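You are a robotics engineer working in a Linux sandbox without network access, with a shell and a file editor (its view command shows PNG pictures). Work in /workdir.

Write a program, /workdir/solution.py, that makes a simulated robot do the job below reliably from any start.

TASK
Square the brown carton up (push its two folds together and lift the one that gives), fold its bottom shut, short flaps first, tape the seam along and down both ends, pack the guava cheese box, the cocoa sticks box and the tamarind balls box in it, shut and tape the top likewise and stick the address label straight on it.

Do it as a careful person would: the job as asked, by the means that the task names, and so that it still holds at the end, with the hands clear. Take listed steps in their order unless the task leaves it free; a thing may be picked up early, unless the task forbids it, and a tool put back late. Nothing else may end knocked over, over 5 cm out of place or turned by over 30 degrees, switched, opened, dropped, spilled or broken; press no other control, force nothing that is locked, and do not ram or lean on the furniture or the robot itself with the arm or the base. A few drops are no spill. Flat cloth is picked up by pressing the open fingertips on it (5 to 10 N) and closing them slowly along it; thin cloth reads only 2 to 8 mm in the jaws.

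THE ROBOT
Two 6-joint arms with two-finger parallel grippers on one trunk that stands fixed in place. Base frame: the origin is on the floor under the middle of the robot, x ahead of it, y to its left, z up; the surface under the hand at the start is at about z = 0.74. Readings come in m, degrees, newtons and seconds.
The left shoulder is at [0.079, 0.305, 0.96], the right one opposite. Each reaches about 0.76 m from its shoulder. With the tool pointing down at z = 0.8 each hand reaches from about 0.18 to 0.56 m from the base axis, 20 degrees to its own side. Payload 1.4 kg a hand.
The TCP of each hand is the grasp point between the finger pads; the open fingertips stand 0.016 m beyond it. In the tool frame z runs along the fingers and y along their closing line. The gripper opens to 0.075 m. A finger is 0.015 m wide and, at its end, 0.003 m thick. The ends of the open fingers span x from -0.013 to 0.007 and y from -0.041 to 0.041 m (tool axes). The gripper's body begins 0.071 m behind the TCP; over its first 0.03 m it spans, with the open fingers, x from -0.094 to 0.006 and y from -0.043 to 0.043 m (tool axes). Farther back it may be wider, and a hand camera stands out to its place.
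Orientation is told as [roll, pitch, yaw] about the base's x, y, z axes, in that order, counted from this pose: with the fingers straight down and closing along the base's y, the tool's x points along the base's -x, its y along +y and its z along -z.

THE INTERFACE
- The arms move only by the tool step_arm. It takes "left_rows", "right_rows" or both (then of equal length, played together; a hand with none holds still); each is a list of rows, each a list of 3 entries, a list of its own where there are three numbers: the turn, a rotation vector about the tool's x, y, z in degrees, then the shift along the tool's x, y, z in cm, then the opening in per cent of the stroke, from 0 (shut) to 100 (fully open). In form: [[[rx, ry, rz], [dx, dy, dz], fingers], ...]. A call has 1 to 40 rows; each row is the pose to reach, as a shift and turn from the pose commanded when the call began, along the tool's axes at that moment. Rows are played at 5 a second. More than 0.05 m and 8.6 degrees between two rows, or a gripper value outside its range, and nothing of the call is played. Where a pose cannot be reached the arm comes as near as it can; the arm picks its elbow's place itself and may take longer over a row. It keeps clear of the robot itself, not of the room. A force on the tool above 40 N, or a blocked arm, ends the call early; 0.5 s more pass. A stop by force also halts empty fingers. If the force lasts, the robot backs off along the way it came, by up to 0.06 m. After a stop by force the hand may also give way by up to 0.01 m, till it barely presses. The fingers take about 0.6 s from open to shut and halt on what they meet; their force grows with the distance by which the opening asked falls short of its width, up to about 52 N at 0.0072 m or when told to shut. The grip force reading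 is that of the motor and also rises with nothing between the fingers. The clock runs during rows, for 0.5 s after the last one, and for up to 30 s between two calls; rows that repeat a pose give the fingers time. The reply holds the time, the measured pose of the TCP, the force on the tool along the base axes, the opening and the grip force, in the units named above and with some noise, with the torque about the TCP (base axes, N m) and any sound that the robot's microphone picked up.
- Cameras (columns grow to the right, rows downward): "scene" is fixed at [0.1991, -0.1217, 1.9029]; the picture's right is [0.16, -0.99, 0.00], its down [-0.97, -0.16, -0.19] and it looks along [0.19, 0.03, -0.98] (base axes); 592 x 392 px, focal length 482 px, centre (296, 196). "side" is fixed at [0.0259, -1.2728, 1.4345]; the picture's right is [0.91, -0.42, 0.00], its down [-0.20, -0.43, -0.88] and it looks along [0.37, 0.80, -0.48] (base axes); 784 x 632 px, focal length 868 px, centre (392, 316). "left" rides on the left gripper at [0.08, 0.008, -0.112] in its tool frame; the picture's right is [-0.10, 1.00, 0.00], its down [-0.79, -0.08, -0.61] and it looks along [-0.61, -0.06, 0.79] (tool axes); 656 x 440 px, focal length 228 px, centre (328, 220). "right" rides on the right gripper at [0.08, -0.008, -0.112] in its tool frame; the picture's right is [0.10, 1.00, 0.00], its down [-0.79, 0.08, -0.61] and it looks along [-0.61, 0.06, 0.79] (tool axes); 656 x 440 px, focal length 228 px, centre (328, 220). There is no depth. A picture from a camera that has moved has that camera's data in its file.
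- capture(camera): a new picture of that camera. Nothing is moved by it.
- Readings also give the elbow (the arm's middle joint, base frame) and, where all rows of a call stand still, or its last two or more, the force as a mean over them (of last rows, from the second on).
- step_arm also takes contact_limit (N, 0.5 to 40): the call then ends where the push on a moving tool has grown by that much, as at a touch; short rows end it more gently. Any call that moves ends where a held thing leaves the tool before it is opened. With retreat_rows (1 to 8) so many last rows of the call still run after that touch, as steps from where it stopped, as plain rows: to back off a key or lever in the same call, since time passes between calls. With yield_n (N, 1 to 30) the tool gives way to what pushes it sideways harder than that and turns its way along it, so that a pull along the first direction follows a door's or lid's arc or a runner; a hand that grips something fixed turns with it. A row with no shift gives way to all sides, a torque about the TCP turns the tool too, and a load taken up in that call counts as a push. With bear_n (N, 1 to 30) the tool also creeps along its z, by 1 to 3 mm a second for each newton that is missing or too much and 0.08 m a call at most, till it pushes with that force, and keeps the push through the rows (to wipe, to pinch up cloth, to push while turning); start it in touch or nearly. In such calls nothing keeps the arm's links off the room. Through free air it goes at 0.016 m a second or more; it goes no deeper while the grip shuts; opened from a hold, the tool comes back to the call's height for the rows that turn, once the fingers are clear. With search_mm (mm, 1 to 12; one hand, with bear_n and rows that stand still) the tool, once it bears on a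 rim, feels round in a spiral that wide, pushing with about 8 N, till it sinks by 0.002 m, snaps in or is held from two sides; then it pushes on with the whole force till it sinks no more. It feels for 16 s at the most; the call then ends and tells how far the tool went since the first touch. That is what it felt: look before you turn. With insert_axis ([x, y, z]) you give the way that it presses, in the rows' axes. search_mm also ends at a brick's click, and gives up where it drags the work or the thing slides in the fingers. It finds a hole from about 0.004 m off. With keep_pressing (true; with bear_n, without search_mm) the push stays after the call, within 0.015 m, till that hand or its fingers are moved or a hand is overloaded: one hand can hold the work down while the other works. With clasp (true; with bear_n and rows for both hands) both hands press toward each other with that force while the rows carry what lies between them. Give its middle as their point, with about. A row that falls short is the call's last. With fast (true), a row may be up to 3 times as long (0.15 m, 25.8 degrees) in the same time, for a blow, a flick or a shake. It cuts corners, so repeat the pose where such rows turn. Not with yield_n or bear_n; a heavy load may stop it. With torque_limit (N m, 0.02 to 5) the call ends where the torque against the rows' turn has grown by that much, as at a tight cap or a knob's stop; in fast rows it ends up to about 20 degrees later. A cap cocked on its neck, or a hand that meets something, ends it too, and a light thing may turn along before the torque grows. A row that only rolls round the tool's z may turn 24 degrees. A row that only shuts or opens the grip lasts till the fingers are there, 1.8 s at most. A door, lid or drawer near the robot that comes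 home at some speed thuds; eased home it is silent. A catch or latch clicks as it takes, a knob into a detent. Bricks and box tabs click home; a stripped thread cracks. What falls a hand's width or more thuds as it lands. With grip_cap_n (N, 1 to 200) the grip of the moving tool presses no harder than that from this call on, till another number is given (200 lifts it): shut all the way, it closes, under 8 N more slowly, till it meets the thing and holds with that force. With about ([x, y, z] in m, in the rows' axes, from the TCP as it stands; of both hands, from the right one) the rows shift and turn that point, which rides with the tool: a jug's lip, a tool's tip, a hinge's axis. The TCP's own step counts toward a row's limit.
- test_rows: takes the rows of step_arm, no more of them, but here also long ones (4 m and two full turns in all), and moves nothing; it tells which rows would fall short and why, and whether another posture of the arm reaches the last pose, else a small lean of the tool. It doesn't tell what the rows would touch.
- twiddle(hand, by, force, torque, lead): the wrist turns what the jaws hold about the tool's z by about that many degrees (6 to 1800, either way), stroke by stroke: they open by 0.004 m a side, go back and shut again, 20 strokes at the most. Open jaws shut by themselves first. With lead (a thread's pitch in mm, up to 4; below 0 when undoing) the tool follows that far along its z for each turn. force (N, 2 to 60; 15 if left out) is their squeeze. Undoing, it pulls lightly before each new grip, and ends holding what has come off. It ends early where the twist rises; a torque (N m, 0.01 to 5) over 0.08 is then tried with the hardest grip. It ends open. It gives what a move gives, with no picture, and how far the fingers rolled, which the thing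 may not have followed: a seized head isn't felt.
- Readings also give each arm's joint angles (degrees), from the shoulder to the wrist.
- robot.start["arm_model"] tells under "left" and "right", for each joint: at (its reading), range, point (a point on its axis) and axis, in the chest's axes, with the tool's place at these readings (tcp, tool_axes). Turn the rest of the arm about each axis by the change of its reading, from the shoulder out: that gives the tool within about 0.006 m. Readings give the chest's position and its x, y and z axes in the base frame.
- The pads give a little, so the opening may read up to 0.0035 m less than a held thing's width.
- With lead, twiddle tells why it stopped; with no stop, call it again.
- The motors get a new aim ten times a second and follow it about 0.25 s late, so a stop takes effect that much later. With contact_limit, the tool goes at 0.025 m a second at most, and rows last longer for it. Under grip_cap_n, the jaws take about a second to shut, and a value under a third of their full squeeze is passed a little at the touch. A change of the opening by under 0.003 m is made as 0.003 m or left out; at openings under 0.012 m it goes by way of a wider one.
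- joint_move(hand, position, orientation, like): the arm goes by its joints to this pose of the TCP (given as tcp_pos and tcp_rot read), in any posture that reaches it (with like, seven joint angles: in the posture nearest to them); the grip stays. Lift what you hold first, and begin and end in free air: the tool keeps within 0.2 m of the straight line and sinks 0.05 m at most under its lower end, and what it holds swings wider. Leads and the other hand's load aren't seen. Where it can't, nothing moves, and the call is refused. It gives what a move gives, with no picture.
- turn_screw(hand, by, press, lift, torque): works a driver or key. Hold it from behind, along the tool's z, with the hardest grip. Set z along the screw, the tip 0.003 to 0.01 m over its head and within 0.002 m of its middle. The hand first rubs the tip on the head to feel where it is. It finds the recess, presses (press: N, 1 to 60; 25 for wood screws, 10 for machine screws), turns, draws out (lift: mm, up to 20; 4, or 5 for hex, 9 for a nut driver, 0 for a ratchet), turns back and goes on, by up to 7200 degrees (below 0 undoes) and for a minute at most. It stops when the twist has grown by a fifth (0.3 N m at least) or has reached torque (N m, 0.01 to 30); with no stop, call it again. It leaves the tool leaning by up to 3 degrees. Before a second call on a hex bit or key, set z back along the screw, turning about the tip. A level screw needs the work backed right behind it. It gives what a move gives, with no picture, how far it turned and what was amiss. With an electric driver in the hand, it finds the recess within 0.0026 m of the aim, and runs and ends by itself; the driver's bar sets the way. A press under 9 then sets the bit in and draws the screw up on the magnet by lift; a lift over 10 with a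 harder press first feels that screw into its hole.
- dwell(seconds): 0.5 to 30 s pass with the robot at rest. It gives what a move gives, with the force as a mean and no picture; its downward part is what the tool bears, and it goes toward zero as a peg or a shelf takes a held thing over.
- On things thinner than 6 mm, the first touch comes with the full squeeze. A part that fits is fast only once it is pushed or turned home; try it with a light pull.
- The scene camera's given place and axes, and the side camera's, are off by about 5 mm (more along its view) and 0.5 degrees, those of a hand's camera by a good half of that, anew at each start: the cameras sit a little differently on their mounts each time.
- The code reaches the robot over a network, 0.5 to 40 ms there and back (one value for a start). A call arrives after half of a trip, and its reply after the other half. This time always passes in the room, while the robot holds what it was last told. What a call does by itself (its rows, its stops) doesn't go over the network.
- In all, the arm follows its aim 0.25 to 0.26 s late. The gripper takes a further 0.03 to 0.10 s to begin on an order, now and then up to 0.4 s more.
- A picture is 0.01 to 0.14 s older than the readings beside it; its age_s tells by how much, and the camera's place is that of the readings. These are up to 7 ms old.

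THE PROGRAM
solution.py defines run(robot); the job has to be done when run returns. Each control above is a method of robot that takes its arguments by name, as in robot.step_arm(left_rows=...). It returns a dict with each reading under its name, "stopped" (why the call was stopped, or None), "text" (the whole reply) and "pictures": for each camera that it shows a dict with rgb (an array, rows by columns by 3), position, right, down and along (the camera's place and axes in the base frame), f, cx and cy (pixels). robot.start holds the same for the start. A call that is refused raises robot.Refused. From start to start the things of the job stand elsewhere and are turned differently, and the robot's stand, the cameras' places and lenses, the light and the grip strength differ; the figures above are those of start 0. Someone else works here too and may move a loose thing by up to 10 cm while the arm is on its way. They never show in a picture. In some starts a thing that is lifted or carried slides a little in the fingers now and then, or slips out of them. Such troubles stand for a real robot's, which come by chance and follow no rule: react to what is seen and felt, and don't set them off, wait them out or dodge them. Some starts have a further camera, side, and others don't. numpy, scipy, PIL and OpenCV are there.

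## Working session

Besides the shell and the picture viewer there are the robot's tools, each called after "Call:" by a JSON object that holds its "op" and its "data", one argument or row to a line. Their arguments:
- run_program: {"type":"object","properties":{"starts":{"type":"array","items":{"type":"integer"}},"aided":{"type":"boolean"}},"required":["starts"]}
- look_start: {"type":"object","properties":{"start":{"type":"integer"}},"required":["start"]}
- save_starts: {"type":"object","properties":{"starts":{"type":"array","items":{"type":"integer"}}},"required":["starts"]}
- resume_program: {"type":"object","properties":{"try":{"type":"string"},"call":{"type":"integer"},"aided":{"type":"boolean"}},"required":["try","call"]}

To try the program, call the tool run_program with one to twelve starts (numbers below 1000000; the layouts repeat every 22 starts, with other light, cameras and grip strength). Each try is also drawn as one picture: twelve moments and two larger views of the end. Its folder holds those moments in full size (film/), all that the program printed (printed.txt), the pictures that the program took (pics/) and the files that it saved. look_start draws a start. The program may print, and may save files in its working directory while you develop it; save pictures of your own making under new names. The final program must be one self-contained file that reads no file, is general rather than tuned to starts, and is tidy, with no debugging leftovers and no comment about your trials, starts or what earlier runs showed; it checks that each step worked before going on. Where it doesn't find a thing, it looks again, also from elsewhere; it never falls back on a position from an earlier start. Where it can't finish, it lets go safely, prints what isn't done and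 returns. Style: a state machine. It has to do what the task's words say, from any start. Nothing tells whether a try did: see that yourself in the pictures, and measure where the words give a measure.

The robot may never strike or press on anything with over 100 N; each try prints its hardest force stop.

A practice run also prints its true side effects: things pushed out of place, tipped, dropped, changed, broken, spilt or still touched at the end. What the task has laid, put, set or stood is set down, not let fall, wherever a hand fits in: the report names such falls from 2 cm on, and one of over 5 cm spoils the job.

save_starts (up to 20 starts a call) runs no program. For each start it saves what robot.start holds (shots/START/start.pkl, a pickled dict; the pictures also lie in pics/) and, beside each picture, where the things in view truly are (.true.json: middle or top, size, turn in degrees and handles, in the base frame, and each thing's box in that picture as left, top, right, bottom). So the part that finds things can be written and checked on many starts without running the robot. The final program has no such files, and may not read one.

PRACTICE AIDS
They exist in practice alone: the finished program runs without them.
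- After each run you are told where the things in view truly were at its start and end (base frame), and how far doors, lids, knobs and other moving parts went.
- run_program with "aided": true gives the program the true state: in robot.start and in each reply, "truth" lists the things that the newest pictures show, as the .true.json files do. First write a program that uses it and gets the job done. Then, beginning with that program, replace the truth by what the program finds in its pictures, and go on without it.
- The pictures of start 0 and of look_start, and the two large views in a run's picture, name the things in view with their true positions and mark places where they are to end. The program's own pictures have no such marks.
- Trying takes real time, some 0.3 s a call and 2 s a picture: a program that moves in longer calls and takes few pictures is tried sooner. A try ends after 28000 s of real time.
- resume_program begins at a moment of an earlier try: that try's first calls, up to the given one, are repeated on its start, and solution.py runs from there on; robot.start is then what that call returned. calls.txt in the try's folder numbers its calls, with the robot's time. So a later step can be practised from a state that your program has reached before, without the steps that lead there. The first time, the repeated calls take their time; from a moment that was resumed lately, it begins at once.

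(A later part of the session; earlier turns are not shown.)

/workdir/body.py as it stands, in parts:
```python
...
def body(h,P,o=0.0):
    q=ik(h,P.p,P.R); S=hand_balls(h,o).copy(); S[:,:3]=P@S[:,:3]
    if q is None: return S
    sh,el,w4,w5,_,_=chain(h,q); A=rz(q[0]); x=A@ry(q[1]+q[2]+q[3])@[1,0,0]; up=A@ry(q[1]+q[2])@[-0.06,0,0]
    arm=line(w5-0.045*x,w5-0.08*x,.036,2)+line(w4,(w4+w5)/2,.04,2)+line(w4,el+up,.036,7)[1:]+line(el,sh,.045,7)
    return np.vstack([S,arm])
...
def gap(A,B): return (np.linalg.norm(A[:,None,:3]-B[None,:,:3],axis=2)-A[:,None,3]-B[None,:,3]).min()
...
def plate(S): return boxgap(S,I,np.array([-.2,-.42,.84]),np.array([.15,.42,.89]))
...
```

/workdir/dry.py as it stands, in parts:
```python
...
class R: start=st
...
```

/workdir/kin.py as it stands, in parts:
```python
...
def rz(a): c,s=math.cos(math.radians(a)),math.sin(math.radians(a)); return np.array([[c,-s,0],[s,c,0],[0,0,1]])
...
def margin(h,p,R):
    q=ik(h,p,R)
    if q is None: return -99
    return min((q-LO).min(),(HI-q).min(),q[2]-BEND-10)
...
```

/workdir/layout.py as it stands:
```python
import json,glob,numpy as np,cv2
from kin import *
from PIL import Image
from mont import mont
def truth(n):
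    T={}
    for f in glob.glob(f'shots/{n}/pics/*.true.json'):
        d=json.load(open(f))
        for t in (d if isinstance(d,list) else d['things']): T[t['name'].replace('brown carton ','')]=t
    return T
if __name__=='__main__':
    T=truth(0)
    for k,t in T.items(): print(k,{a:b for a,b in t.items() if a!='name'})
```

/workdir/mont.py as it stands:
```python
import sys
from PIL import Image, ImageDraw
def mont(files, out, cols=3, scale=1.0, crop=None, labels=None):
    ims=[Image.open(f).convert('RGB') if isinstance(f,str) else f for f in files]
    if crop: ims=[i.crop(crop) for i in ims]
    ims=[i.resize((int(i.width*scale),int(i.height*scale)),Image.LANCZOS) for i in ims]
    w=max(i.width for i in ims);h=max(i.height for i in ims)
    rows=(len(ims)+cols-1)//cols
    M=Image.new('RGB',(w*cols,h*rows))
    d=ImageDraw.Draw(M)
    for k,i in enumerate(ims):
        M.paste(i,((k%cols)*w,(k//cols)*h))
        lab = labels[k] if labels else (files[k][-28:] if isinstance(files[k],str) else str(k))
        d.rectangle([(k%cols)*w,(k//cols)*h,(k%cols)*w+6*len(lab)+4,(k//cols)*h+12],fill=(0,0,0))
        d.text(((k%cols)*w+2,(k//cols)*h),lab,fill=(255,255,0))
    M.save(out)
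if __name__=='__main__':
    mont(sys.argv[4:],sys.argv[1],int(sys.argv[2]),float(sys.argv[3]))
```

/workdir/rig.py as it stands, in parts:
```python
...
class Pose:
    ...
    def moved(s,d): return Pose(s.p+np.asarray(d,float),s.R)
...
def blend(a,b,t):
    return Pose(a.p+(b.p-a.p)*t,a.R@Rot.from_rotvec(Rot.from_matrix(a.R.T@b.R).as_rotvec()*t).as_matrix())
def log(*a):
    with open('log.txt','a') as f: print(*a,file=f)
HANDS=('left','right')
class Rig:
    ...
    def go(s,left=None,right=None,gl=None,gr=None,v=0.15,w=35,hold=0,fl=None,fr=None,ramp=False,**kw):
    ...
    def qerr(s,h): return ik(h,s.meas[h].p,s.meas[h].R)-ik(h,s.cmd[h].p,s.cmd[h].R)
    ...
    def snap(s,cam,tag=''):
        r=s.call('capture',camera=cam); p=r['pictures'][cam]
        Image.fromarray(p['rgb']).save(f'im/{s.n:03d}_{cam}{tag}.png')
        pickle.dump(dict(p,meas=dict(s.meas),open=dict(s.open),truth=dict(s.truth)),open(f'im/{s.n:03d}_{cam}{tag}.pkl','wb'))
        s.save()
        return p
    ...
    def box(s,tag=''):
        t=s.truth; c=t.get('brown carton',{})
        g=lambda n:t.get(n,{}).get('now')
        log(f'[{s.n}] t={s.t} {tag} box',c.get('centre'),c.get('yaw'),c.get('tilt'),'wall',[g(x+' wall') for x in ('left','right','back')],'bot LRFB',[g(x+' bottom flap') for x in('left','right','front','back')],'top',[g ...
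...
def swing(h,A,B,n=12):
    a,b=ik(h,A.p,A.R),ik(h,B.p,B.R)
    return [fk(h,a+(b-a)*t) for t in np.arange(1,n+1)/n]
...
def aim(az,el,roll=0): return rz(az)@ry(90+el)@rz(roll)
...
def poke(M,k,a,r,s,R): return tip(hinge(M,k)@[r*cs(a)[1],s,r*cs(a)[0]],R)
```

```bash
cd /workdir; cat exp.py; cat kin.py; cat L; cat dry.py; cat body.py
```

```text
from rig import *
def run(robot):
    g=Rig(robot,('039_start2',85))
    M=Pose([0.378,-0.1415,0.912],rz(-80))
    g.go(left=g.cmd['left'].moved([0,0.1,0.0])); g.obst=(M,[0]*4,[0,2])
    for k,side in((2,1),(0,-1)):
        H=hinge(M,k); at=lambda u,z:H@tip([u,0.042*side,z],frame([0,0,-1],x=[0,side,0]))
        g.go(right=(swing('right',g.cmd['right'],at(-0.05,0.09)) if k else [])+[at(0.0,0.05)],gr=100)
        g.go(right=at(0.003,-0.04),v=0.05); g.snap('scene'); g.box('down')
        for o in(50,22,50): g.go(gr=o); g.box(o); log(g.open['right'],g.gf['right'])
        g.go(right=at(0.003,0.05),gr=100,v=0.06); g.snap('scene'); g.box('up'); M=see(g,M)
    L=lambda a:poke(M,1,a,0.052,0,aim(-35,np.interp(a,[0,80],[45,33]),20)); R=lambda a:poke(M,3,a,np.interp(a,[0,50],[0.056,0.052]),0,aim(np.interp(a,[0,60],[75,88]),np.interp(a,[0,60],[50,63]),55))
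    def arc(a,b,v=0.03): w=np.linspace(a,b,7); g.go(left=[L(a) for a in w],right=[R(a) for a in w],v=v)
    up=lambda P:Pose([*P.p[:2],1.012],P.R)
    g.go(right=[up(R(40)),up(R(-35)),R(-35)],gr=0)
    g.go(left=swing('left',g.cmd['left'],up(L(-35)))+[L(-35)]); a0=-35; g.snap('scene'); g.box()
    g.obst=None
    for top,back in((35,None),(90,None),(112,10)):
        arc(a0,top); g.snap('side'); g.box(top); log('   ',g.qerr('left').round(1),g.qerr('right').round(1),g.force); a0=top
        assert g.truth['front bottom flap']['now']>24
        if back: arc(top,back,0.06); g.box('back'); a0=back
    g.go(left=g.cmd['left'].moved([-0.03,0.2,0.05]),right=g.cmd['right'].moved([0,-0.12,0.03])); g.snap('scene'); g.box()
import numpy as np
from scipy.spatial.transform import Rotation as Rot
R0=np.diag([-1.,1.,-1.])
import math
def rz(a): c,s=math.cos(math.radians(a)),math.sin(math.radians(a)); return np.array([[c,-s,0],[s,c,0],[0,0,1]])
def ry(a): c,s=math.cos(math.radians(a)),math.sin(math.radians(a)); return np.array([[c,0,s],[0,1,0],[-s,0,c]])
def rx(a): c,s=math.cos(math.radians(a)),math.sin(math.radians(a)); return np.array([[1,0,0],[0,c,-s],[0,s,c]])
def rpy2R(r): return Rot.from_euler('xyz',r,degrees=True).as_matrix()@R0
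def R2rpy(R): return Rot.from_matrix(R@R0).as_euler('xyz',degrees=True)
def unit(v): v=np.asarray(v,float); return v/np.linalg.norm(v)
def frame(z,x=None,y=None):
    z=unit(z)
    if x is not None:
        y=unit(np.cross(z,x)); x=np.cross(y,z)
    else:
        x=unit(np.cross(y,z)); y=np.cross(z,x)
    return np.column_stack([x,y,z])
L1,L2,L3,L4,OFF=0.264,0.2522,0.074,0.1663,0.0439
BEND=13.76
LO=np.array([-148,-88,2,-88,-88,-118.]);HI=np.array([148,118,175,88,88,118.])
def base(h): return np.array([0.06,0.3 if h=='left' else -0.3,0.96])
def ik(h,p,R):
    """yaw, shoulder, elbow, pitch, side, roll ; None if out of reach"""
    w=np.asarray(p)-R[:,2]*L4-R[:,0]*OFF-base(h)
    a=np.degrees(np.arctan2(w[1],w[0]))
    M=rz(-a)@R
    z=M[:,2]
    pitch=np.degrees(np.arctan2(z[0],z[2]))
    if pitch<-60: pitch+=360
    side=np.degrees(np.arcsin(np.clip(z[1],-1,1)))
    N=(ry(pitch)@rx(-side)).T@M
    roll=np.degrees(np.arctan2(N[1,0],N[0,0]))
    r=np.hypot(w[0],w[1])-0.02-L3*np.sin(np.radians(pitch)); hh=w[2]-L3*np.cos(np.radians(pitch))
    d=np.hypot(r,hh)
    c=(d*d-L1*L1-L2*L2)/(2*L1*L2)
    if abs(c)>1: return None
    e=np.arccos(c)
    s=np.arctan2(r,hh)-np.arctan2(L2*np.sin(e),L1+L2*np.cos(e))
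    s=np.degrees(s);e=np.degrees(e)+BEND
    return np.array([a,s,e,pitch-s-e,side,roll])
def margin(h,p,R):
    q=ik(h,p,R)
    if q is None: return -99
    return min((q-LO).min(),(HI-q).min(),q[2]-BEND-10)
def chain(h,q):
    a,s,e,p,side,roll=q; A=rz(a); pitch=s+e+p
    sh=base(h)+A@[0.02,0,0]; el=sh+A@ry(s)@[0,0,L1]; w4=el+A@ry(s+e-BEND)@[0,0,L2]; w5=w4+A@ry(pitch)@[0,0,L3]
    R=A@ry(pitch)@rx(-side)@rz(roll)
    return sh,el,w4,w5,w5+R[:,2]*L4+R[:,0]*OFF,R
#!/bin/bash
# show log of the last run and montage its pictures:  L cols scale [glob]
d=$(ls -d runs/* | tail -1); echo $d; cut -c1-${W:-200} $d/log.txt | tail -${N:-60}
rm -f tmp/a.png; python3 mont.py tmp/a.png ${1:-4} ${2:-0.5} $d/im/${3:-*}.png 2>/dev/null
import sys,os,pickle,shutil
sys.path.insert(0,'/workdir'); os.chdir('/workdir')
import rig, layout
from body import *
n=int(sys.argv[1]); T=layout.truth(n)
st=pickle.load(open(f'shots/{n}/start.pkl','rb')); st['truth']=list(T.values())
shutil.rmtree('/tmp/dry',ignore_errors=True); os.makedirs('/tmp/dry'); os.chdir('/tmp/dry')
class R: start=st
def call(s,name,**kw):
    s.n+=1; worst={}; o={h:s.grip[h]*0.00075 for h in HANDS}
    def note(k,v,lim,*info):
        if v<lim and v<worst.get(k,(9e9,))[0]: worst[k]=(round(float(v),3),*info)
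    cur=dict(s.sent)
    for i in range(max(len(kw.get(h+'_rows',[])) for h in HANDS)):
        for h in HANDS:
            if h+'_rows' not in kw: continue
            r=kw[h+'_rows'][i]; o[h]=r[2]*0.00075
            P=s.sent[h]@Pose(np.array(r[1])/100,Rot.from_rotvec(np.radians(r[0])).as_matrix()); s.meas[h]=P.moved([0,0,max(0,TZ-(P@hand_points(h,o[h]))[:,2].min())])
            if np.linalg.norm(P.p-cur[h].p)>0.05 or angle(P.R,cur[h].R)>8.6: print('step too long',s.n,h)
            cur[h]=P; q=ik(h,P.p,P.R)
            note(h+' margin',margin(h,P.p,P.R),2,i,None if q is None else q.round())
        S={h:body(h,cur[h],o[h]) for h in HANDS}
        if s.load['right']: S['right']=np.vstack([S['right'],moved(cur['right']@GH.inv(),GUN)])
        note('arms',gap(S['left'],S['right']),0.012,i)
        for h in HANDS:
            if h+'_rows' not in kw: continue
            note(h+' plate',plate(S[h][:-7]),0.005,i)
            if getattr(s,'obst',None): note(h+' carton',cartongap(S[h],*s.obst),0.003,i)
    if worst: print('call',s.n,worst)
    s.last={'stopped':None,'text':'','pictures':st['pictures']}
    return s.last
Rig.call=call
Rig.snap=lambda s,*a:call(s,'capture')
import exp; exp.run(R); print('dry ok')
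from rig import *
def line(a,b,r,n): return [np.r_[np.array(a)+(np.array(b)-a)*t,r] for t in np.linspace(0,1,n)]
import functools
@functools.cache
def hand_balls(h,o):
    S=[]
    for s in(1,-1):
        y=lambda t:s*(o/2+t)
        S+=[(0,y(.002),.012,.004),(-.002,y(.004),0,.007),(-.004,y(.006),-.016,.01),(-.024,y(.006),-.018,.008)]
        S+=line((-.006,y(.011),-.036),(-.04,y(.011),-.036),.013,3)+line((-.006,y(.012),-.056),(-.083,y(.012),-.056),.013,4)
        S+=line((-.01,s*.027,-.086),(-.078,s*.027,-.086),.02,3)
    S+=line((-.044,0,-.11),(-.044,0,-.166),.036,3)
    c=0.008 if h=='left' else -0.008
    S+=[(.088,c,-.122,.019)]+line((.01,c,-.145),(.06,c,-.13),.008,4)
    return np.array(S)
def body(h,P,o=0.0):
    q=ik(h,P.p,P.R); S=hand_balls(h,o).copy(); S[:,:3]=P@S[:,:3]
    if q is None: return S
    sh,el,w4,w5,_,_=chain(h,q); A=rz(q[0]); x=A@ry(q[1]+q[2]+q[3])@[1,0,0]; up=A@ry(q[1]+q[2])@[-0.06,0,0]
    arm=line(w5-0.045*x,w5-0.08*x,.036,2)+line(w4,(w4+w5)/2,.04,2)+line(w4,el+up,.036,7)[1:]+line(el,sh,.045,7)
    return np.vstack([S,arm])
GUN=np.array(line((-.14,-.017,0),(-.03,-.017,0),.02,5)+[(.038+.03*np.cos(a),.0075+.03*np.sin(a),0,.031) for a in np.arange(6)*np.pi/3]+[(x,y,z,.013) for x,y in((.1415,-.0505),(.125,-.03),(.1,-.035)) for z in(-.018,0,.018)])
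def moved(P,S): return np.c_[P@S[:,:3],S[:,3]]
def gap(A,B): return (np.linalg.norm(A[:,None,:3]-B[None,:,:3],axis=2)-A[:,None,3]-B[None,:,3]).min()
def boxgap(S,P,lo,hi):
    p=P.inv()@S[:,:3]; d=np.maximum(lo-p,p-hi)
    return (np.linalg.norm(np.maximum(d,0),axis=1)+np.minimum(d.max(1),0)-S[:,3]).min()
I=Pose([0,0,0],np.eye(3))
def plate(S): return boxgap(S,I,np.array([-.2,-.42,.84]),np.array([.15,.42,.89]))
def cartongap(S,M,ang,skip=(),H=0.17):
    """clearance of spheres from walls and flaps (ang by k)"""
    g=[]
    for k in range(4):
        Hk=hinge(M,k); w=(0.067,0.103)[k%2]
        g.append(boxgap(S,Hk,np.array([-.002,-w,-H]),np.array([.002,w,0])))
        if k not in skip: g.append(boxgap(S,Hk@Pose([0,0,0],ry(ang[k])),np.array([-.002,-w,0]),np.array([.002,w,.07])))
    return min(g)
```

View /workdir/start0/pics/000_side.png

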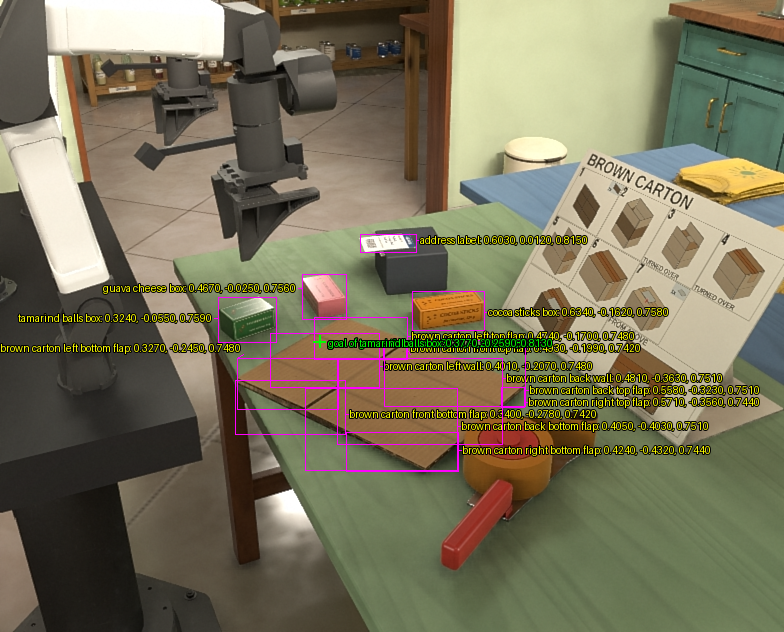

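```bash
cd /workdir; ./L 4 0.6; python3 -c "
import layout
for k,v in layout.truth(0).items(): print(v)
" | cut -c1-420; ls runs/042_start2 runs/042_start2/film
```

```text
runs/042_start2
[89] t=177.4 down box [0.307, -0.151, 0.861] -80.0 90 wall [87.3, 87.3, 92.7] bot LRFB [70.1, 136.2, -1.4, 0.5] top [None, -0.3, 0.1, 1.2]
[90] t=179.3 50 box [0.302, -0.168, 0.861] -74.0 90 wall [87.4, 87.4, 92.6] bot LRFB [70.0, 142.5, -1.4, 0.5] top [None, -0.3, 0.2, 1.1]
0.0359 2.7
[91] t=180.5 22 box [0.3, -0.159, 0.861] -73.0 90 wall [87.3, 87.3, 92.7] bot LRFB [70.0, 165.0, -1.4, 0.5] top [None, -0.3, 0.2, 1.1]
0.0148 3.1
[92] t=181.2 50 box [0.299, -0.172, 0.861] -70.0 90 wall [87.2, 87.2, 92.8] bot LRFB [70.0, 141.3, -1.4, 0.5] top [None, -0.3, 0.2, 1.1]
0.0378 0.5
[94] t=183.3 up box [0.302, -0.183, 0.861] -68.0 90 wall [87.2, 87.2, 92.8] bot LRFB [70.0, 93.7, -1.4, 0.5] top [None, -0.3, 0.2, 1.1]
  rim [ 0.37   -0.1595  0.912 ] -68.3
[97] t=187.8 down box [0.302, -0.183, 0.861] -68.0 90 wall [87.2, 87.2, 92.8] bot LRFB [135.0, 86.9, -1.4, 0.5] top [-0.9, None, 0.2, 1.1]
[98] t=189.8 50 box [0.305, -0.179, 0.861] -69.0 90 wall [89.4, 89.4, 90.6] bot LRFB [152.9, 86.3, -1.4, 0.5] top [-0.9, None, 0.2, 1.1]
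0.0281 2.5
[99] t=191.3 22 box [0.317, -0.18, 0.861] -65.0 90 wall [89.1, 89.1, 90.9] bot LRFB [163.9, 86.2, -1.4, 0.5] top [-0.9, None, 0.2, 1.1]
0.0168 1.6
[100] t=196.9 50 box [0.312, -0.171, 0.861] -66.0 90 wall [87.6, 87.6, 92.4] bot LRFB [144.6, 86.2, -1.4, 0.5] top [-0.9, -0.3, 0.2, 1.1]
0.0378 0.4
[102] t=199.0 up box [0.306, -0.159, 0.861] -69.0 90 wall [87.2, 87.2, 92.8] bot LRFB [89.5, 86.2, -1.4, 0.5] top [-0.9, -0.3, 0.2, 1.1]
  rim [ 0.374 -0.136  0.912] -68.8
   ! 104 ['left hand out of reach, approached as far as the arm can: row 9 (row 9: the arm would meet the other arm; short by 0.006 m and 1.0 degrees)']
    ~~~~~~~^^^^^^^
  File "/workdir/exp.py", line 16, in run
    g.go(left=swing('left',g.cmd['left'],up(L(-35)))+[L(-35)]); a0=-35; g.snap('scene'); g.box()
    ~~~~^^^^^^^^^^^^^^^^^^^^^^^^^^^^^^^^^^^^^^^^^^^^^^^^^^^^^^
  File "/workdir/rig.py", line 99, in go
    return s.play(paths,**kw)
           ~~~~~~^^^^^^^^^^^^
RuntimeError: reach

{'name': 'brown carton', 'centre': [0.417, -0.239, 0.742], 'size': [0.21, 0.101, 0.004], 'yaw': -63.0, 'tilt': 0, 'foot_top_z': [0.74, 0.743], 'box': [0, 202, 43, 229]}
{'name': 'guava cheese box', 'centre': [0.467, -0.025, 0.756], 'size': [0.095, 0.048, 0.032], 'yaw': -93.0, 'tilt': 0, 'foot_top_z': [0.74, 0.772], 'box': [66, 233, 148, 267]}
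{'name': 'brown carton inside', 'top': [0.377, -0.259, 0.813], 'size': [0.198, 0.128], 'yaw': -63.0}
{'name': 'cocoa sticks box', 'centre': [0.634, -0.162, 0.758], 'size': [0.11, 0.044, 0.036], 'yaw': -8.0, 'tilt': 0, 'foot_top_z': [0.74, 0.776], 'box': [67, 289, 122, 332]}
{'name': 'tamarind balls box', 'centre': [0.324, -0.055, 0.759], 'size': [0.075, 0.05, 0.038], 'yaw': 12.0, 'tilt': 0, 'foot_top_z': [0.74, 0.778], 'box': [0, 145, 71, 212]}
{'name': 'address label', 'centre': [0.603, 0.012, 0.815], 'size': [0.06, 0.09, 0.0], 'yaw': -104.0, 'tilt': 0, 'foot_top_z': [0.814, 0.816], 'box': [126, 307, 174, 336]}
{'name': 'brown carton left bottom flap', 'centre': [0.327, -0.245, 0.748], 'handles': [[0.314, -0.278, 0.749]], 'moves': 'turns', 'axis': [0.46, -0.89, 0.03], 'pivot': [0.359, -0.229, 0.748], 'now': 0.0, 'shut_open': [90.0, 0.0]}
{'name': 'brown carton front bottom flap', 'centre': [0.34, -0.278, 0.742], 'handles': [[0.3, -0.261, 0.742]], 'moves': 'turns', 'axis': [-0.46, 0.89, 0.0], 'pivot': [0.372, -0.262, 0.742], 'now': 0.0, 'shut_open': [90.0, 0.0]}
{'name': 'brown carton left wall', 'centre': [0.401, -0.207, 0.748], 'moves': 'turns', 'axis': [-0.89, -0.46, 0.0], 'pivot': [0.433, -0.27, 0.749], 'now': 2.0, 'shut_open': [90.0, 0.0], 'box': [0, 205, 38, 262]}
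{'name': 'brown carton back bottom flap', 'centre': [0.405, -0.403, 0.751], 'handles': [[0.396, -0.445, 0.751]], 'moves': 'turns', 'axis': [0.46, -0.89, 0.0], 'pivot': [0.436, -0.386, 0.751], 'now': 0.0, 'shut_open': [90.0, 0.0]}
{'name': 'brown carton right bottom flap', 'centre': [0.424, -0.432, 0.744], 'handles': [[0.39, -0.425, 0.743]], 'moves': 'turns', 'axis': [-0.46, 0.89, -0.03], 'pivot': [0.456, -0.416, 0.744], 'now': -0.0, 'shut_open': [90.0, 0.0]}
{'name': 'brown carton back wall', 'centre': [0.481, -0.363, 0.751], 'moves': 'turns', 'axis': [-0.89, -0.46, 0.0], 'pivot': [0.53, -0.456, 0.749], 'now': 178.0, 'shut_open': [90.0, 0.0]}
{'name': 'brown carton left top flap', 'centre': [0.474, -0.17, 0.748], 'handles': [[0.498, -0.157, 0.748]], 'moves': 'turns', 'axis': [-0.46, 0.89, -0.03], 'pivot': [0.442, -0.186, 0.748], 'now': 0.0, 'shut_open': [90.0, 0.0], 'box': [2, 228, 75, 283]}
{'name': 'brown carton front top flap', 'centre': [0.493, -0.199, 0.742], 'handles': [[0.518, -0.186, 0.742]], 'moves': 'turns', 'axis': [0.46, -0.89, 0.0], 'pivot': [0.462, -0.215, 0.742], 'now': 0.0, 'shut_open': [90.0, 0.0], 'box': [41, 227, 77, 286]}
{'name': 'brown carton back top flap', 'centre': [0.558, -0.323, 0.751], 'handles': [[0.582, -0.311, 0.751]], 'moves': 'turns', 'axis': [-0.46, 0.89, 0.0], 'pivot': [0.526, -0.34, 0.751], 'now': 0.0, 'shut_open': [90.0, 0.0], 'box': [0, 263, 48, 318]}
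{'name': 'brown carton right top flap', 'centre': [0.571, -0.356, 0.744], 'handles': [[0.595, -0.343, 0.744]], 'moves': 'turns', 'axis': [0.46, -0.89, 0.03], 'pivot': [0.539, -0.372, 0.744], 'now': -0.0, 'shut_open': [90.0, 0.0]}
runs/042_start2:
calls.txt
film
film.png
im
log.txt
pics
printed.txt
solution.py
st

runs/042_start2/film:
00_159s.png
01_170s.png
02_170s.png
03_177s.png
04_183s.png
05_183s.png
06_188s.png
07_188s.png
08_199s.png
09_199s.png
10_199s.png
11_204s.png
```

View /workdir/runs/042_start2/film/11_204s.png

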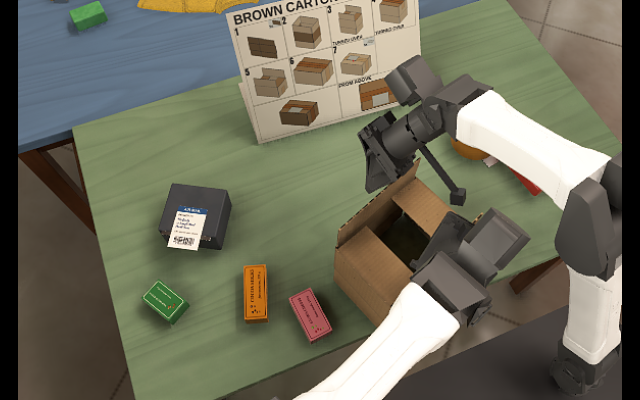

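```bash
cd /workdir; cat tmp/exp_long.py; cat tmp/s1.py; python3 -c "
import layout
for k,v in layout.truth(2).items():
    if 'flap' not in k and 'wall' not in k: print(k, v.get('centre',v.get('top')), v.get('yaw'), v.get('size'))
"; cat layout.py
```

```text
from rig import *
def run(robot):
    g=Rig(robot,('039_start2',85))
    M=Pose([0.378,-0.1415,0.912],rz(-80))
    L=lambda a:poke(M,1,a,0.052,0,aim(-35,np.interp(a,[0,80],[45,33]),20)); R=lambda a:poke(M,3,a,np.interp(a,[0,50],[0.056,0.052]),0,aim(np.interp(a,[0,60],[75,88]),np.interp(a,[0,60],[50,63]),55))
    def arc(a,b,v=0.03): w=np.linspace(a,b,7); g.go(left=[L(a) for a in w],right=[R(a) for a in w],v=v)
    up=lambda P:Pose([*P.p[:2],1.012],P.R)
    g.go(left=swing('left',g.cmd['left'],up(L(-35)))+[L(-35)],right=swing('right',g.cmd['right'],up(R(-35)))+[R(-35)],gl=0,gr=0); a0=-35; g.snap('scene'); g.box()
    for top,back in((15,None),(45,None),(90,None),(112,10)):
        arc(a0,top); g.snap('side'); g.box(top); log('   ',g.qerr('left').round(1),g.qerr('right').round(1),g.force); a0=top
        if back: arc(top,back,0.06); g.box('back'); a0=back
    g.go(left=g.cmd['left'].moved([-0.03,0.2,0.05]),right=g.cmd['right'].moved([0,-0.12,0.03])); g.snap('scene'); g.box()
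import sys; sys.path.insert(0,'/workdir')
from body import *
M=Pose([0.378,-0.1415,0.912],rz(-80))
A=(-20,15,50,92)
def cands(h,k):
  res=[]
  for az in range(-130,131,10):
    for el in range(15,76,10):
      for roll in range(-90,91,30):
        m=99;gc=1;SS=[]
        for a in A:
            P=poke(M,k,a,0.052,0,aim(az,el,roll))
            m=min(m,margin(h,P.p,P.R))
            if m<4: break
            S=body(h,P,0); SS.append(S); keep=np.linalg.norm(S[:,:3]-P.p,axis=1)>0.03
            gc=min(gc,cartongap(S[keep],M,[90,a+5,90,a+5]),plate(S))
            if gc<-0.008: break
        else: res.append((az,el,roll,round(m),round(gc,3),SS))
  return res
for kl,kr in((1,3),(3,1)):
  Ls=cands('left',kl); Rs=cands('right',kr); print(len(Ls),len(Rs))
  Ls=sorted(Ls,key=lambda r:-r[4])[:120]; Rs=sorted(Rs,key=lambda r:-r[4])[:120]
  out=[]
  for l in Ls:
    for r in Rs:
      gp=gap(l[5][-1],r[5][-1]); out.append((round(min(gp,l[4]+.02,r[4]+.02),3),[float(x) for x in l[:5]+r[:5]],round(gp,3)))
  for o in sorted(out,key=lambda o:-o[0]-0.1*o[2])[:5]: print(o)
brown carton [0.399, -0.11, 0.742] -3.0 [0.21, 0.101, 0.004]
guava cheese box [0.344, 0.06, 0.756] 5.0 [0.095, 0.048, 0.032]
inside [0.397, -0.154, 0.813] -3.0 [0.198, 0.128]
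cocoa sticks box [0.426, 0.144, 0.758] -18.0 [0.11, 0.044, 0.036]
tamarind balls box [0.479, 0.315, 0.759] 31.0 [0.075, 0.05, 0.038]
address label [0.589, 0.226, 0.815] -120.0 [0.06, 0.09, 0.0]
label feeder [0.622, 0.207, 0.777] -120.0 [0.12, 0.118, 0.075]
import json,glob,numpy as np,cv2
from kin import *
from PIL import Image
from mont import mont
def truth(n):
    T={}
    for f in glob.glob(f'shots/{n}/pics/*.true.json'):
        d=json.load(open(f))
        for t in (d if isinstance(d,list) else d['things']): T[t['name'].replace('brown carton ','')]=t
    return T
if __name__=='__main__':
    T=truth(0)
    for k,t in T.items(): print(k,{a:b for a,b in t.items() if a!='name'})
```

```bash
cd /workdir; cat > tmp/c1.py <<'E'
import sys; sys.path.insert(0,'/workdir')
from body import *
d=pickle.load(open('runs/042_start2/st/104.pkl','rb'))
m=d['meas']; print(m)
A=body('left',m['left'],0);B=body('right',m['right'],0)
D=np.linalg.norm(A[:,None,:3]-B[None,:,:3],axis=2)-A[:,None,3]-B[None,:,3]
i,j=np.unravel_index(D.argmin(),D.shape); print(D.min(),i,j,A[i],B[j],len(A))
E
python3 tmp/c1.py; sed -i 's/M=Pose(\[0.378,-0.1415,0.912\],rz(-80))/M=Pose([0.374,-0.136,0.912],rz(-68.8))/' tmp/s1.py; time python3 tmp/s1.py
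```

```text
{'left': [0.3001, -0.1229, 1.0123] [17.4, -36.4, -65.3], 'right': [0.464, -0.111, 0.9666] [33.0, -22.0, 14.3]}
0.03149864902742056 37 43 [ 0.25618928 -0.14946148  1.21322854  0.036     ] [ 0.2961449  -0.24404354  1.22625748  0.036     ] 53
349 471
(np.float64(0.024), [-50.0, 35.0, 60.0, 65.0, 0.011, 60.0, 75.0, 30.0, 12.0, 0.016], np.float64(0.024))
(np.float64(0.024), [-50.0, 35.0, 60.0, 65.0, 0.011, 70.0, 75.0, 30.0, 9.0, 0.016], np.float64(0.024))
(np.float64(0.024), [-50.0, 35.0, 60.0, 65.0, 0.011, 80.0, 75.0, 30.0, 5.0, 0.015], np.float64(0.024))
(np.float64(0.024), [-50.0, 35.0, 60.0, 65.0, 0.011, 90.0, 65.0, 30.0, 9.0, 0.015], np.float64(0.024))
(np.float64(0.023), [-30.0, 45.0, 60.0, 50.0, 0.017, 90.0, 65.0, 30.0, 9.0, 0.015], np.float64(0.023))
255 601
(np.float64(0.031), [-90.0, 45.0, -60.0, 6.0, 0.014, 20.0, 35.0, 0.0, 24.0, 0.016], np.float64(0.031))
(np.float64(0.031), [-90.0, 45.0, -60.0, 6.0, 0.014, 30.0, 35.0, 0.0, 24.0, 0.016], np.float64(0.031))
(np.float64(0.031), [-90.0, 45.0, -60.0, 6.0, 0.014, 10.0, 35.0, 0.0, 26.0, 0.015], np.float64(0.031))
(np.float64(0.031), [-90.0, 45.0, -60.0, 6.0, 0.014, 40.0, 35.0, 0.0, 25.0, 0.015], np.float64(0.031))
(np.float64(0.031), [-90.0, 45.0, -60.0, 6.0, 0.014, 20.0, 35.0, -30.0, 24.0, 0.014], np.float64(0.031))
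real	0m5.974s
user	0m6.124s
sys	0m0.040s
```

```bash
cd /workdir; cat > exp.py <<'E'
from rig import *
def calib(g,n):
    from body import body,gap
    rng=np.random.default_rng(1); out=[]
    while len(out)<n:
        c=np.array([0.38,rng.uniform(-0.15,0.05),rng.uniform(0.84,0.95)])
        E={'left':Pose(c+rng.normal(0,0.04,3),aim(rng.uniform(-100,10),rng.uniform(0,85),rng.uniform(-100,100))),
           'right':Pose(c+rng.normal(0,0.04,3),aim(rng.uniform(-10,100),rng.uniform(0,85),rng.uniform(-100,100)))}
        S={'left':E['left'].moved([0,0.08,0]),'right':E['right'].moved([0,-0.08,0])}
        if min(margin(h,P[h].p,P[h].R) for h in HANDS for P in(E,S))<5: continue
        f=lambda P:gap(body('left',P['left']),body('right',P['right']))
        if f(S)<0.06 or f(E)>-0.005: continue
        way={h:[blend(S[h],E[h],t) for t in np.linspace(0,1,34)] for h in HANDS}
        out.append(way)
    res=[]
    for way in out:
        rows={}
        for h in HANDS:
            c=g.sent[h]; W=swing(h,c,way[h][0],6)[:-1]+way[h]; way[h]=W
            rows[h+'_rows']=[[np.degrees(Rot.from_matrix(c.R.T@P.R).as_rotvec()).tolist(),(100*c.R.T@(P.p-c.p)).tolist(),0] for P in W]
        if os.getcwd()!='/tmp/dry':
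            try: res.append((way,g.robot.test_rows(**rows)['text']))
            except Exception as e: res.append((way,'ERR '+str(e)))
    pickle.dump(res,open('calib.pkl','wb'))
def run(robot):
    g=Rig(robot)
    g.go(left=Pose([0.33,0.25,0.98],aim(-30,50)),right=Pose([0.33,-0.35,0.98],aim(30,50)),gl=0,gr=0)
    calib(g,300)
E
time python3 dry.py 2
```

```text
dry ok
real	0m3.013s
user	0m3.118s
sys	0m0.052s
```

Call:
{"op": "run_program", "data": {
  "starts": [2]
}}

```text
start 2: the program ran to its end; ended at 7 s after 301 calls; force stops 0; side effects: none; picture: runs/043_start2/film.png
truly, at the start (base frame, m): brown carton middle [0.399, -0.11, 0.742], turned -3.0 degrees; guava cheese box middle [0.344, 0.06, 0.756], turned 5.0 degrees; brown carton inside top [0.397, -0.154, 0.813], turned -3.0 degrees; cocoa sticks box middle [0.426, 0.144, 0.758], turned -18.0 degrees; tamarind balls box middle [0.479, 0.315, 0.759], turned 31.0 degrees; address label middle [0.589, 0.226, 0.815], turned -120.0 degrees; brown carton left bottom flap middle [0.359, -0.19, 0.748], turned to 0.0 degrees (shut 90.0, open 0.0); brown carton left wall middle [0.364, -0.107, 0.748], turned to 2.0 degrees (shut 90.0, open 0.0); brown carton front bottom flap middle [0.394, -0.196, 0.742], turned to 0.0 degrees (shut 90.0, open 0.0); brown carton left top flap middle [0.369, -0.025, 0.748], turned to 0.0 degrees (shut 90.0, open 0.0); brown carton front top flap middle [0.405, -0.023, 0.742], turned to 0.0 degrees (shut 90.0, open 0.0); brown carton back bottom flap middle [0.534, -0.204, 0.751], turned to 0.0 degrees (shut 90.0, open 0.0); brown carton back wall middle [0.539, -0.118, 0.751], turned to 178.0 degrees (shut 90.0, open 0.0); brown carton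 back top flap middle [0.544, -0.032, 0.751], turned to 0.0 degrees (shut 90.0, open 0.0); brown carton right top flap middle [0.579, -0.038, 0.744], turned to -0.0 degrees (shut 90.0, open 0.0); label feeder middle [0.622, 0.207, 0.777], turned -120.0 degrees
truly, at the end (base frame, m): brown carton middle [0.399, -0.11, 0.742], turned -3.0 degrees; guava cheese box middle [0.344, 0.06, 0.756], turned 5.0 degrees; brown carton inside top [0.397, -0.154, 0.813], turned -3.0 degrees; cocoa sticks box middle [0.426, 0.144, 0.758], turned -18.0 degrees; tamarind balls box middle [0.479, 0.315, 0.759], turned 31.0 degrees; address label middle [0.589, 0.226, 0.815], turned -120.0 degrees; brown carton left bottom flap middle [0.359, -0.19, 0.748], turned to 0.0 degrees (shut 90.0, open 0.0); brown carton front bottom flap middle [0.394, -0.196, 0.742], turned to 0.0 degrees (shut 90.0, open 0.0); brown carton left wall middle [0.364, -0.107, 0.748], turned to 2.0 degrees (shut 90.0, open 0.0); brown carton back bottom flap middle [0.534, -0.204, 0.751], turned to 0.0 degrees (shut 90.0, open 0.0); red tape gun middle [0.551, -0.468, 0.769], turned 8.0 degrees; brown carton left top flap middle [0.369, -0.025, 0.748], turned to 0.0 degrees (shut 90.0, open 0.0); label feeder middle [0.622, 0.207, 0.777], turned -120.0 degrees; brown carton front top flap middle [0.405, -0.023, 0.742], turned to 0.0 degrees (shut 90.0, open 0.0); brown carton back wall middle [0.539, -0.118, 0.751], turned to 178.0 degrees (shut 90.0, open 0.0); brown carton back top flap middle [0.544, -0.032, 0.751], turned to 0.0 degrees (shut 90.0, open 0.0)
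truly, parts that move: brown carton left bottom flap turns from 90 (shut) to 0 (open) degrees: 0 at the start, 0 to 0 on the way, 0 at the end; brown carton left wall turns from 90 (shut) to 0 (open) degrees: 2 at the start, 2 to 2 on the way, 2 at the end; brown carton front bottom flap turns from 90 (shut) to 0 (open) degrees: 0 at the start, 0 to 0 on the way, 0 at the end; brown carton left top flap turns from 90 (shut) to 0 (open) degrees: 0 at the start, 0 to 0 on the way, 0 at the end; brown carton front top flap turns from 90 (shut) to 0 (open) degrees: 0 at the start, 0 to 0 on the way, 0 at the end; brown carton back bottom flap turns from 90 (shut) to 0 (open) degrees: 0 at the start, 0 to 0 on the way, 0 at the end; brown carton back wall turns from 90 (shut) to 0 (open) degrees: 178 at the start, 178 to 178 on the way, 178 at the end; brown carton back top flap turns from 90 (shut) to 0 (open) degrees: 0 at the start, 0 to 0 on the way, 0 at the end
```

```bash
cd /workdir; cat > tmp/c2.py <<'E'
import sys,re; sys.path.insert(0,'/workdir')
from body import *
res=pickle.load(open('runs/043_start2/calib.pkl','rb'))
for w,t in res[:4]: print(t[:700],'\n')
E
python3 tmp/c2.py
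```

```text
every row is in reach 

every row is in reach 

every row is in reach 

every row is in reach 
```

```bash
cd /workdir; cat > tmp/c2.py <<'E'
import sys,re,collections; sys.path.insert(0,'/workdir')
from body import *
res=pickle.load(open('runs/043_start2/calib.pkl','rb'))
C=collections.Counter(re.sub(r'[\d.]+','N',t)[:160] for w,t in res)
for k,v in C.most_common(10): print(v,k)
E
python3 tmp/c2.py
```

```text
298 every row is in reach
2 left hand would fall short: row N (row N: the arm would meet the other arm; short by N m and N degrees; another posture of the arm reaches the last pose)
```

```bash
cd /workdir; cat > exp.py <<'E'
from rig import *
def run(robot):
    from body import body,gap,plate
    g=Rig(robot)
    H=Pose([0.33,-0.33,0.98],aim(30,50))
    g.go(left=Pose([0.36,0.35,0.98],aim(-10,50)),right=H,gl=0,gr=0)
    rng=np.random.default_rng(1); res=[]
    for i in range(24):
        while 1:
            c=np.array([0.38,rng.uniform(-0.15,-0.02),rng.uniform(0.88,0.95)])
            P=Pose(c,aim(rng.uniform(-10,100),rng.uniform(10,85),rng.uniform(-100,100)))
            if margin('right',P.p,P.R)<5: continue
            B=body('right',P)
            if plate(B)>0.02 and (B[:,2]-B[:,3]).min()>0.79 and B[:,0].max()<0.56: break
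        g.go(right=swing('right',g.cmd['right'],H,5)+swing('right',H,P,5),v=0.2,w=40)
        B=body('right',g.meas['right']); n=0
        for tries in range(600):
            E=Pose(c+rng.normal(0,0.05,3),aim(rng.uniform(-100,10),rng.uniform(0,85),rng.uniform(-100,100)))
            S=E.moved([0,0.12,0])
            if min(margin('left',Q.p,Q.R) for Q in(E,S))<5: continue
            if gap(body('left',S),B)<0.06 or gap(body('left',E),B)>-0.005: continue
            W=swing('left',g.cmd['left'],S,6)[:-1]+[blend(S,E,t) for t in np.linspace(0,1,34)]
            k=g.sent['left']
            rows=[[np.degrees(Rot.from_matrix(k.R.T@Q.R).as_rotvec()).tolist(),(100*k.R.T@(Q.p-k.p)).tolist(),0] for Q in W]
            if os.getcwd()!='/tmp/dry':
                try: res.append((g.meas['right'],W,g.robot.test_rows(left_rows=rows)['text']))
                except Exception as e: pass
            n+=1
            if n==14: break
    pickle.dump(res,open('calib.pkl','wb'))
E
time python3 dry.py 2
```

```text
dry ok
real	0m2.901s
user	0m2.950s
sys	0m0.086s
```

Call:
{"op": "run_program", "data": {
  "starts": [2],
  "aided": true
}}

```text
start 2: the program ran to its end; ended at 100 s after 361 calls; force stops 0; side effects: none; picture: runs/044_start2/film.png
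truly, at the start (base frame, m): brown carton middle [0.399, -0.11, 0.742], turned -3.0 degrees; guava cheese box middle [0.344, 0.06, 0.756], turned 5.0 degrees; brown carton inside top [0.397, -0.154, 0.813], turned -3.0 degrees; cocoa sticks box middle [0.426, 0.144, 0.758], turned -18.0 degrees; tamarind balls box middle [0.479, 0.315, 0.759], turned 31.0 degrees; address label middle [0.589, 0.226, 0.815], turned -120.0 degrees; brown carton left bottom flap middle [0.359, -0.19, 0.748], turned to 0.0 degrees (shut 90.0, open 0.0); brown carton left wall middle [0.364, -0.107, 0.748], turned to 2.0 degrees (shut 90.0, open 0.0); brown carton front bottom flap middle [0.394, -0.196, 0.742], turned to 0.0 degrees (shut 90.0, open 0.0); brown carton left top flap middle [0.369, -0.025, 0.748], turned to 0.0 degrees (shut 90.0, open 0.0); brown carton front top flap middle [0.405, -0.023, 0.742], turned to 0.0 degrees (shut 90.0, open 0.0); brown carton back bottom flap middle [0.534, -0.204, 0.751], turned to 0.0 degrees (shut 90.0, open 0.0); brown carton back wall middle [0.539, -0.118, 0.751], turned to 178.0 degrees (shut 90.0, open 0.0); brown carton back top flap middle [0.544, -0.032, 0.751], turned to 0.0 degrees (shut 90.0, open 0.0); brown carton right top flap middle [0.579, -0.038, 0.744], turned to -0.0 degrees (shut 90.0, open 0.0); label feeder middle [0.622, 0.207, 0.777], turned -120.0 degrees
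truly, at the end (base frame, m): brown carton middle [0.399, -0.11, 0.742], turned -3.0 degrees; guava cheese box middle [0.344, 0.06, 0.756], turned 5.0 degrees; brown carton inside top [0.397, -0.154, 0.813], turned -3.0 degrees; cocoa sticks box middle [0.426, 0.144, 0.758], turned -18.0 degrees; tamarind balls box middle [0.479, 0.315, 0.759], turned 31.0 degrees; address label middle [0.589, 0.226, 0.815], turned -120.0 degrees; brown carton left top flap middle [0.369, -0.025, 0.748], turned to 0.0 degrees (shut 90.0, open 0.0); brown carton front top flap middle [0.405, -0.023, 0.742], turned to 0.0 degrees (shut 90.0, open 0.0); brown carton left wall middle [0.364, -0.107, 0.748], turned to 2.0 degrees (shut 90.0, open 0.0); brown carton left bottom flap middle [0.359, -0.19, 0.748], turned to 0.0 degrees (shut 90.0, open 0.0); brown carton front bottom flap middle [0.394, -0.196, 0.742], turned to 0.0 degrees (shut 90.0, open 0.0); brown carton back top flap middle [0.544, -0.032, 0.751], turned to 0.0 degrees (shut 90.0, open 0.0); brown carton back wall middle [0.539, -0.118, 0.751], turned to 178.0 degrees (shut 90.0, open 0.0); brown carton right top flap middle [0.579, -0.038, 0.744], turned to -0.0 degrees (shut 90.0, open 0.0); brown carton back bottom flap middle [0.534, -0.204, 0.751], turned to 0.0 degrees (shut 90.0, open 0.0); label feeder middle [0.622, 0.207, 0.777], turned -120.0 degrees
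truly, parts that move: brown carton left bottom flap turns from 90 (shut) to 0 (open) degrees: 0 at the start, 0 to 0 on the way, 0 at the end; brown carton left wall turns from 90 (shut) to 0 (open) degrees: 2 at the start, 2 to 2 on the way, 2 at the end; brown carton front bottom flap turns from 90 (shut) to 0 (open) degrees: 0 at the start, 0 to 0 on the way, 0 at the end; brown carton left top flap turns from 90 (shut) to 0 (open) degrees: 0 at the start, 0 to 0 on the way, 0 at the end; brown carton front top flap turns from 90 (shut) to 0 (open) degrees: 0 at the start, 0 to 0 on the way, 0 at the end; brown carton back bottom flap turns from 90 (shut) to 0 (open) degrees: 0 at the start, 0 to 0 on the way, 0 at the end; brown carton back wall turns from 90 (shut) to 0 (open) degrees: 178 at the start, 178 to 178 on the way, 178 at the end; brown carton back top flap turns from 90 (shut) to 0 (open) degrees: 0 at the start, 0 to 0 on the way, 0 at the end
```

```bash
cd /workdir; cat > tmp/c2.py <<'E'
import sys,re,collections; sys.path.insert(0,'/workdir')
from body import *
res=pickle.load(open('runs/044_start2/calib.pkl','rb'))
C=collections.Counter(re.sub(r'[\d.]+','N',t)[:100] for _,w,t in res)
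for k,v in C.most_common(4): print(v,k)
names=['fing']*10+['base']*3+['fing']*10+['base']*3+['motor']*3+['cam']+['stalk']*4+['m5']*2+['w4']*2+['fore']*6+['upper']*7
by=collections.defaultdict(list)
for P,W,t in res:
    m=re.search(r'\(row (\d+): the arm would meet the other',t)
    i=int(m[1])-1 if m else len(W)-1
    if 'reach'!=t[-5:] and not m or i<5: continue
    A=body('left',W[i],0);B=body('right',P,0)
    D=np.linalg.norm(A[:,None,:3]-B[None,:,:3],axis=2)-A[:,None,3]-B[None,:,3]
    a,b=np.unravel_index(D.argmin(),D.shape)
    by[tuple(sorted((names[a],names[b])))].append(str(round(D.min()*1000))+('' if m else '*'))
for k,v in sorted(by.items()): print(k,' '.join(sorted(v,key=lambda s:int(s.strip('*')))))
E
python3 tmp/c2.py
```

```text
237 every row is in reach
12 left hand would fall short: row N, N, N, N, N, N (row N: the arm would meet the other arm; short by 
12 left hand would fall short: row N, N, N, N, N, N, N, N (row N: the arm would meet the other arm; sho
10 left hand would fall short: row N (row N: the arm would meet the other arm; short by N m and N degre
('base', 'base') -24* -23* -21* -21* -20 -19* -19 -19* -16* -15* -14* -14* -12 -11* -8* -8* -8* -8* -8* -7* -7* -6* -6*
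('base', 'cam') -13 -10
('base', 'fing') -28* -26 -26* -25* -25* -25* -25* -24 -24* -24* -24* -24* -23* -23* -21* -21* -20* -20 -19* -19 -19* -19* -19* -18* -18* -18* -18* -18* -18* -18* -18* -17 -17* -17* -16* -16* -16* -16* -15* -15* -15* -14* -14* -14* -14* -14* -13* -13* -13* -13* -13* -13* -13* -11* -11* -11* -11* -10* -10* -9 -9* -9* -9 -8* -8* -8* -7* -6* -6* -5* -2 -2
('base', 'fore') 0 2 6 9
('base', 'm5') -11*
('base', 'motor') -32* -28* -27* -25* -25 -25* -24* -23* -23 -22* -20* -20* -20* -19* -17* -16* -16 -16* -12* -11* -10* -9* -9* -9* -8* -8 -5* -3
('base', 'stalk') -21* -15* -15* -13* -10* -10* -9* -8* -6* -6
('base', 'w4') -14 -13 -12 -11 -10 -9 -9 -9 -9 -9 -7* -7 -7 -5 -3
('cam', 'stalk') -16 -15
('cam', 'w4') -23
('fing', 'fing') -25* -24* -24* -23 -21* -21 -21* -19* -19* -19* -19* -19* -19* -18* -18* -18* -18* -18* -17* -17* -17* -17* -16* -16* -16* -15* -15 -15* -15* -15* -14* -14* -13* -13 -13* -13* -13* -12 -12* -12* -12* -10* -10* -10* -10* -10* -10* -10 -9* -9* -9* -9* -8* -8 -8* -8* -8* -7* -7* -6* -6* -6* -6* -6* -5*
('fing', 'm5') -7* -5*
('fing', 'motor') -27* -25* -25* -24* -23 -23 -22* -22* -21* -21* -20* -20* -20* -20* -19* -19* -19 -17 -17 -16* -15* -15* -14 -13 -12 -12 -11* -11* -9*
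('fing', 'stalk') -26* -20* -17* -10* -10* -9* -7 -6
('fing', 'w4') -14 -9 -8* -8* -8* -6 -3
('fore', 'motor') 2
('fore', 'w4') -19* -16 -15 -13 -12 -10* -8 -3 0
('motor', 'motor') -23* -18* -17* -16* -11* -10*
('motor', 'stalk') -30* -20* -19* -19* -17* -10* -8* -8*
('motor', 'w4') -11* -10 -9 -7* -6 -2 0
('stalk', 'stalk') -14* -10* -9*
('stalk', 'w4') -18 -17* -17 -15* -15 -15 -15* -14 -13 -10 -10 -9* -8 -4
('w4', 'w4') -25 -23 -22 -20 -18 -18 -17 -17 -16* -16* -15* -14 -13 -12 -12* -9* -9* -7
```

```bash
cd /workdir; sed -i 's/line(w4,el+up,.036,7)\[1:\]/line(w4,el+up,.055,7)[1:]/' body.py; python3 tmp/s1.py | cut -c1-120
cat > exp.py <<'E'
from rig import *
def run(robot):
    g=Rig(robot,('042_start2',102))
    M=Pose([0.374,-0.136,0.912],rz(-68.8))
    L=lambda a:poke(M,3,a,0.052,0,aim(-90,45,-60)); R=lambda a:poke(M,1,a,0.052,0,aim(30,35,0))
    def arc(a,b,v=0.03): w=np.linspace(a,b,7); g.go(left=[L(a) for a in w],right=[R(a) for a in w],v=v)
    up=lambda P:Pose([*P.p[:2],1.015],P.R)
    g.obst=(M,[90,0,90,0],[])
    g.go(right=[up(g.cmd['right'])]+swing('right',up(g.cmd['right']),up(R(-25)))+[R(-25)],gr=0)
    g.go(left=swing('left',g.cmd['left'],up(L(-25)))+[L(-25)]); a0=-25; g.snap('scene'); g.box()
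    g.obst=None
    for top,back in((35,None),(90,None),(112,10)):
        arc(a0,top); g.snap('side'); g.box(top); log('   ',g.qerr('left').round(1),g.qerr('right').round(1),g.force); a0=top
        assert g.truth['front bottom flap']['now']>24
        if back: arc(top,back,0.06); g.box('back'); a0=back
    g.go(left=g.cmd['left'].moved([0,0.2,0.05]),right=g.cmd['right'].moved([0,-0.15,0.05])); g.snap('scene'); g.box()
E
python3 -O dry.py 2
```

```text
349 471
(np.float64(0.024), [-50.0, 35.0, 60.0, 65.0, 0.011, 60.0, 75.0, 30.0, 12.0, 0.016], np.float64(0.024))
(np.float64(0.024), [-50.0, 35.0, 60.0, 65.0, 0.011, 70.0, 75.0, 30.0, 9.0, 0.016], np.float64(0.024))
(np.float64(0.024), [-50.0, 35.0, 60.0, 65.0, 0.011, 80.0, 75.0, 30.0, 5.0, 0.015], np.float64(0.024))
(np.float64(0.024), [-50.0, 35.0, 60.0, 65.0, 0.011, 90.0, 65.0, 30.0, 9.0, 0.015], np.float64(0.024))
(np.float64(0.023), [-30.0, 45.0, 60.0, 50.0, 0.017, 90.0, 65.0, 30.0, 9.0, 0.015], np.float64(0.023))
255 601
(np.float64(0.031), [-90.0, 45.0, -60.0, 6.0, 0.014, 20.0, 35.0, 0.0, 24.0, 0.016], np.float64(0.031))
(np.float64(0.031), [-90.0, 45.0, -60.0, 6.0, 0.014, 30.0, 35.0, 0.0, 24.0, 0.016], np.float64(0.031))
(np.float64(0.031), [-90.0, 45.0, -60.0, 6.0, 0.014, 10.0, 35.0, 0.0, 26.0, 0.015], np.float64(0.031))
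(np.float64(0.031), [-90.0, 45.0, -60.0, 6.0, 0.014, 40.0, 35.0, 0.0, 25.0, 0.015], np.float64(0.031))
(np.float64(0.031), [-90.0, 45.0, -60.0, 6.0, 0.014, 20.0, 35.0, -30.0, 24.0, 0.014], np.float64(0.031))Traceback (most recent call last):
  File "/workdir/dry.py", line 34, in <module>
    import exp; exp.run(R); print('dry ok')
                ~~~~~~~^^^
  File "/workdir/exp.py", line 10, in run
    g.go(left=swing('left',g.cmd['left'],up(L(-25)))+[L(-25)]); a0=-25; g.snap('scene'); g.box()
              ~~~~~^^^^^^^^^^^^^^^^^^^^^^^^^^^^^^^^^
  File "/workdir/rig.py", line 167, in swing
    return [fk(h,a+(b-a)*t) for t in np.arange(1,n+1)/n]
                    ~^~
TypeError: unsupported operand type(s) for -: 'NoneType' and 'float'
```

```bash
cd /workdir; sed -i 's/L=lambda a:.*/L=lambda a:poke(M,1,a,0.052,0,aim(-42,38,60)); R=lambda a:poke(M,3,a,0.052,0,aim(80,np.interp(a,[-25,40],[52,66]),30))/' exp.py; python3 -O dry.py 2
```

```text
call 103 {'right carton': (0.002, 9)}
call 113 {'right margin': (0.162, 6, array([ -4.,  26.,  63.,  88.,  30., -53.]))}
dry ok
```

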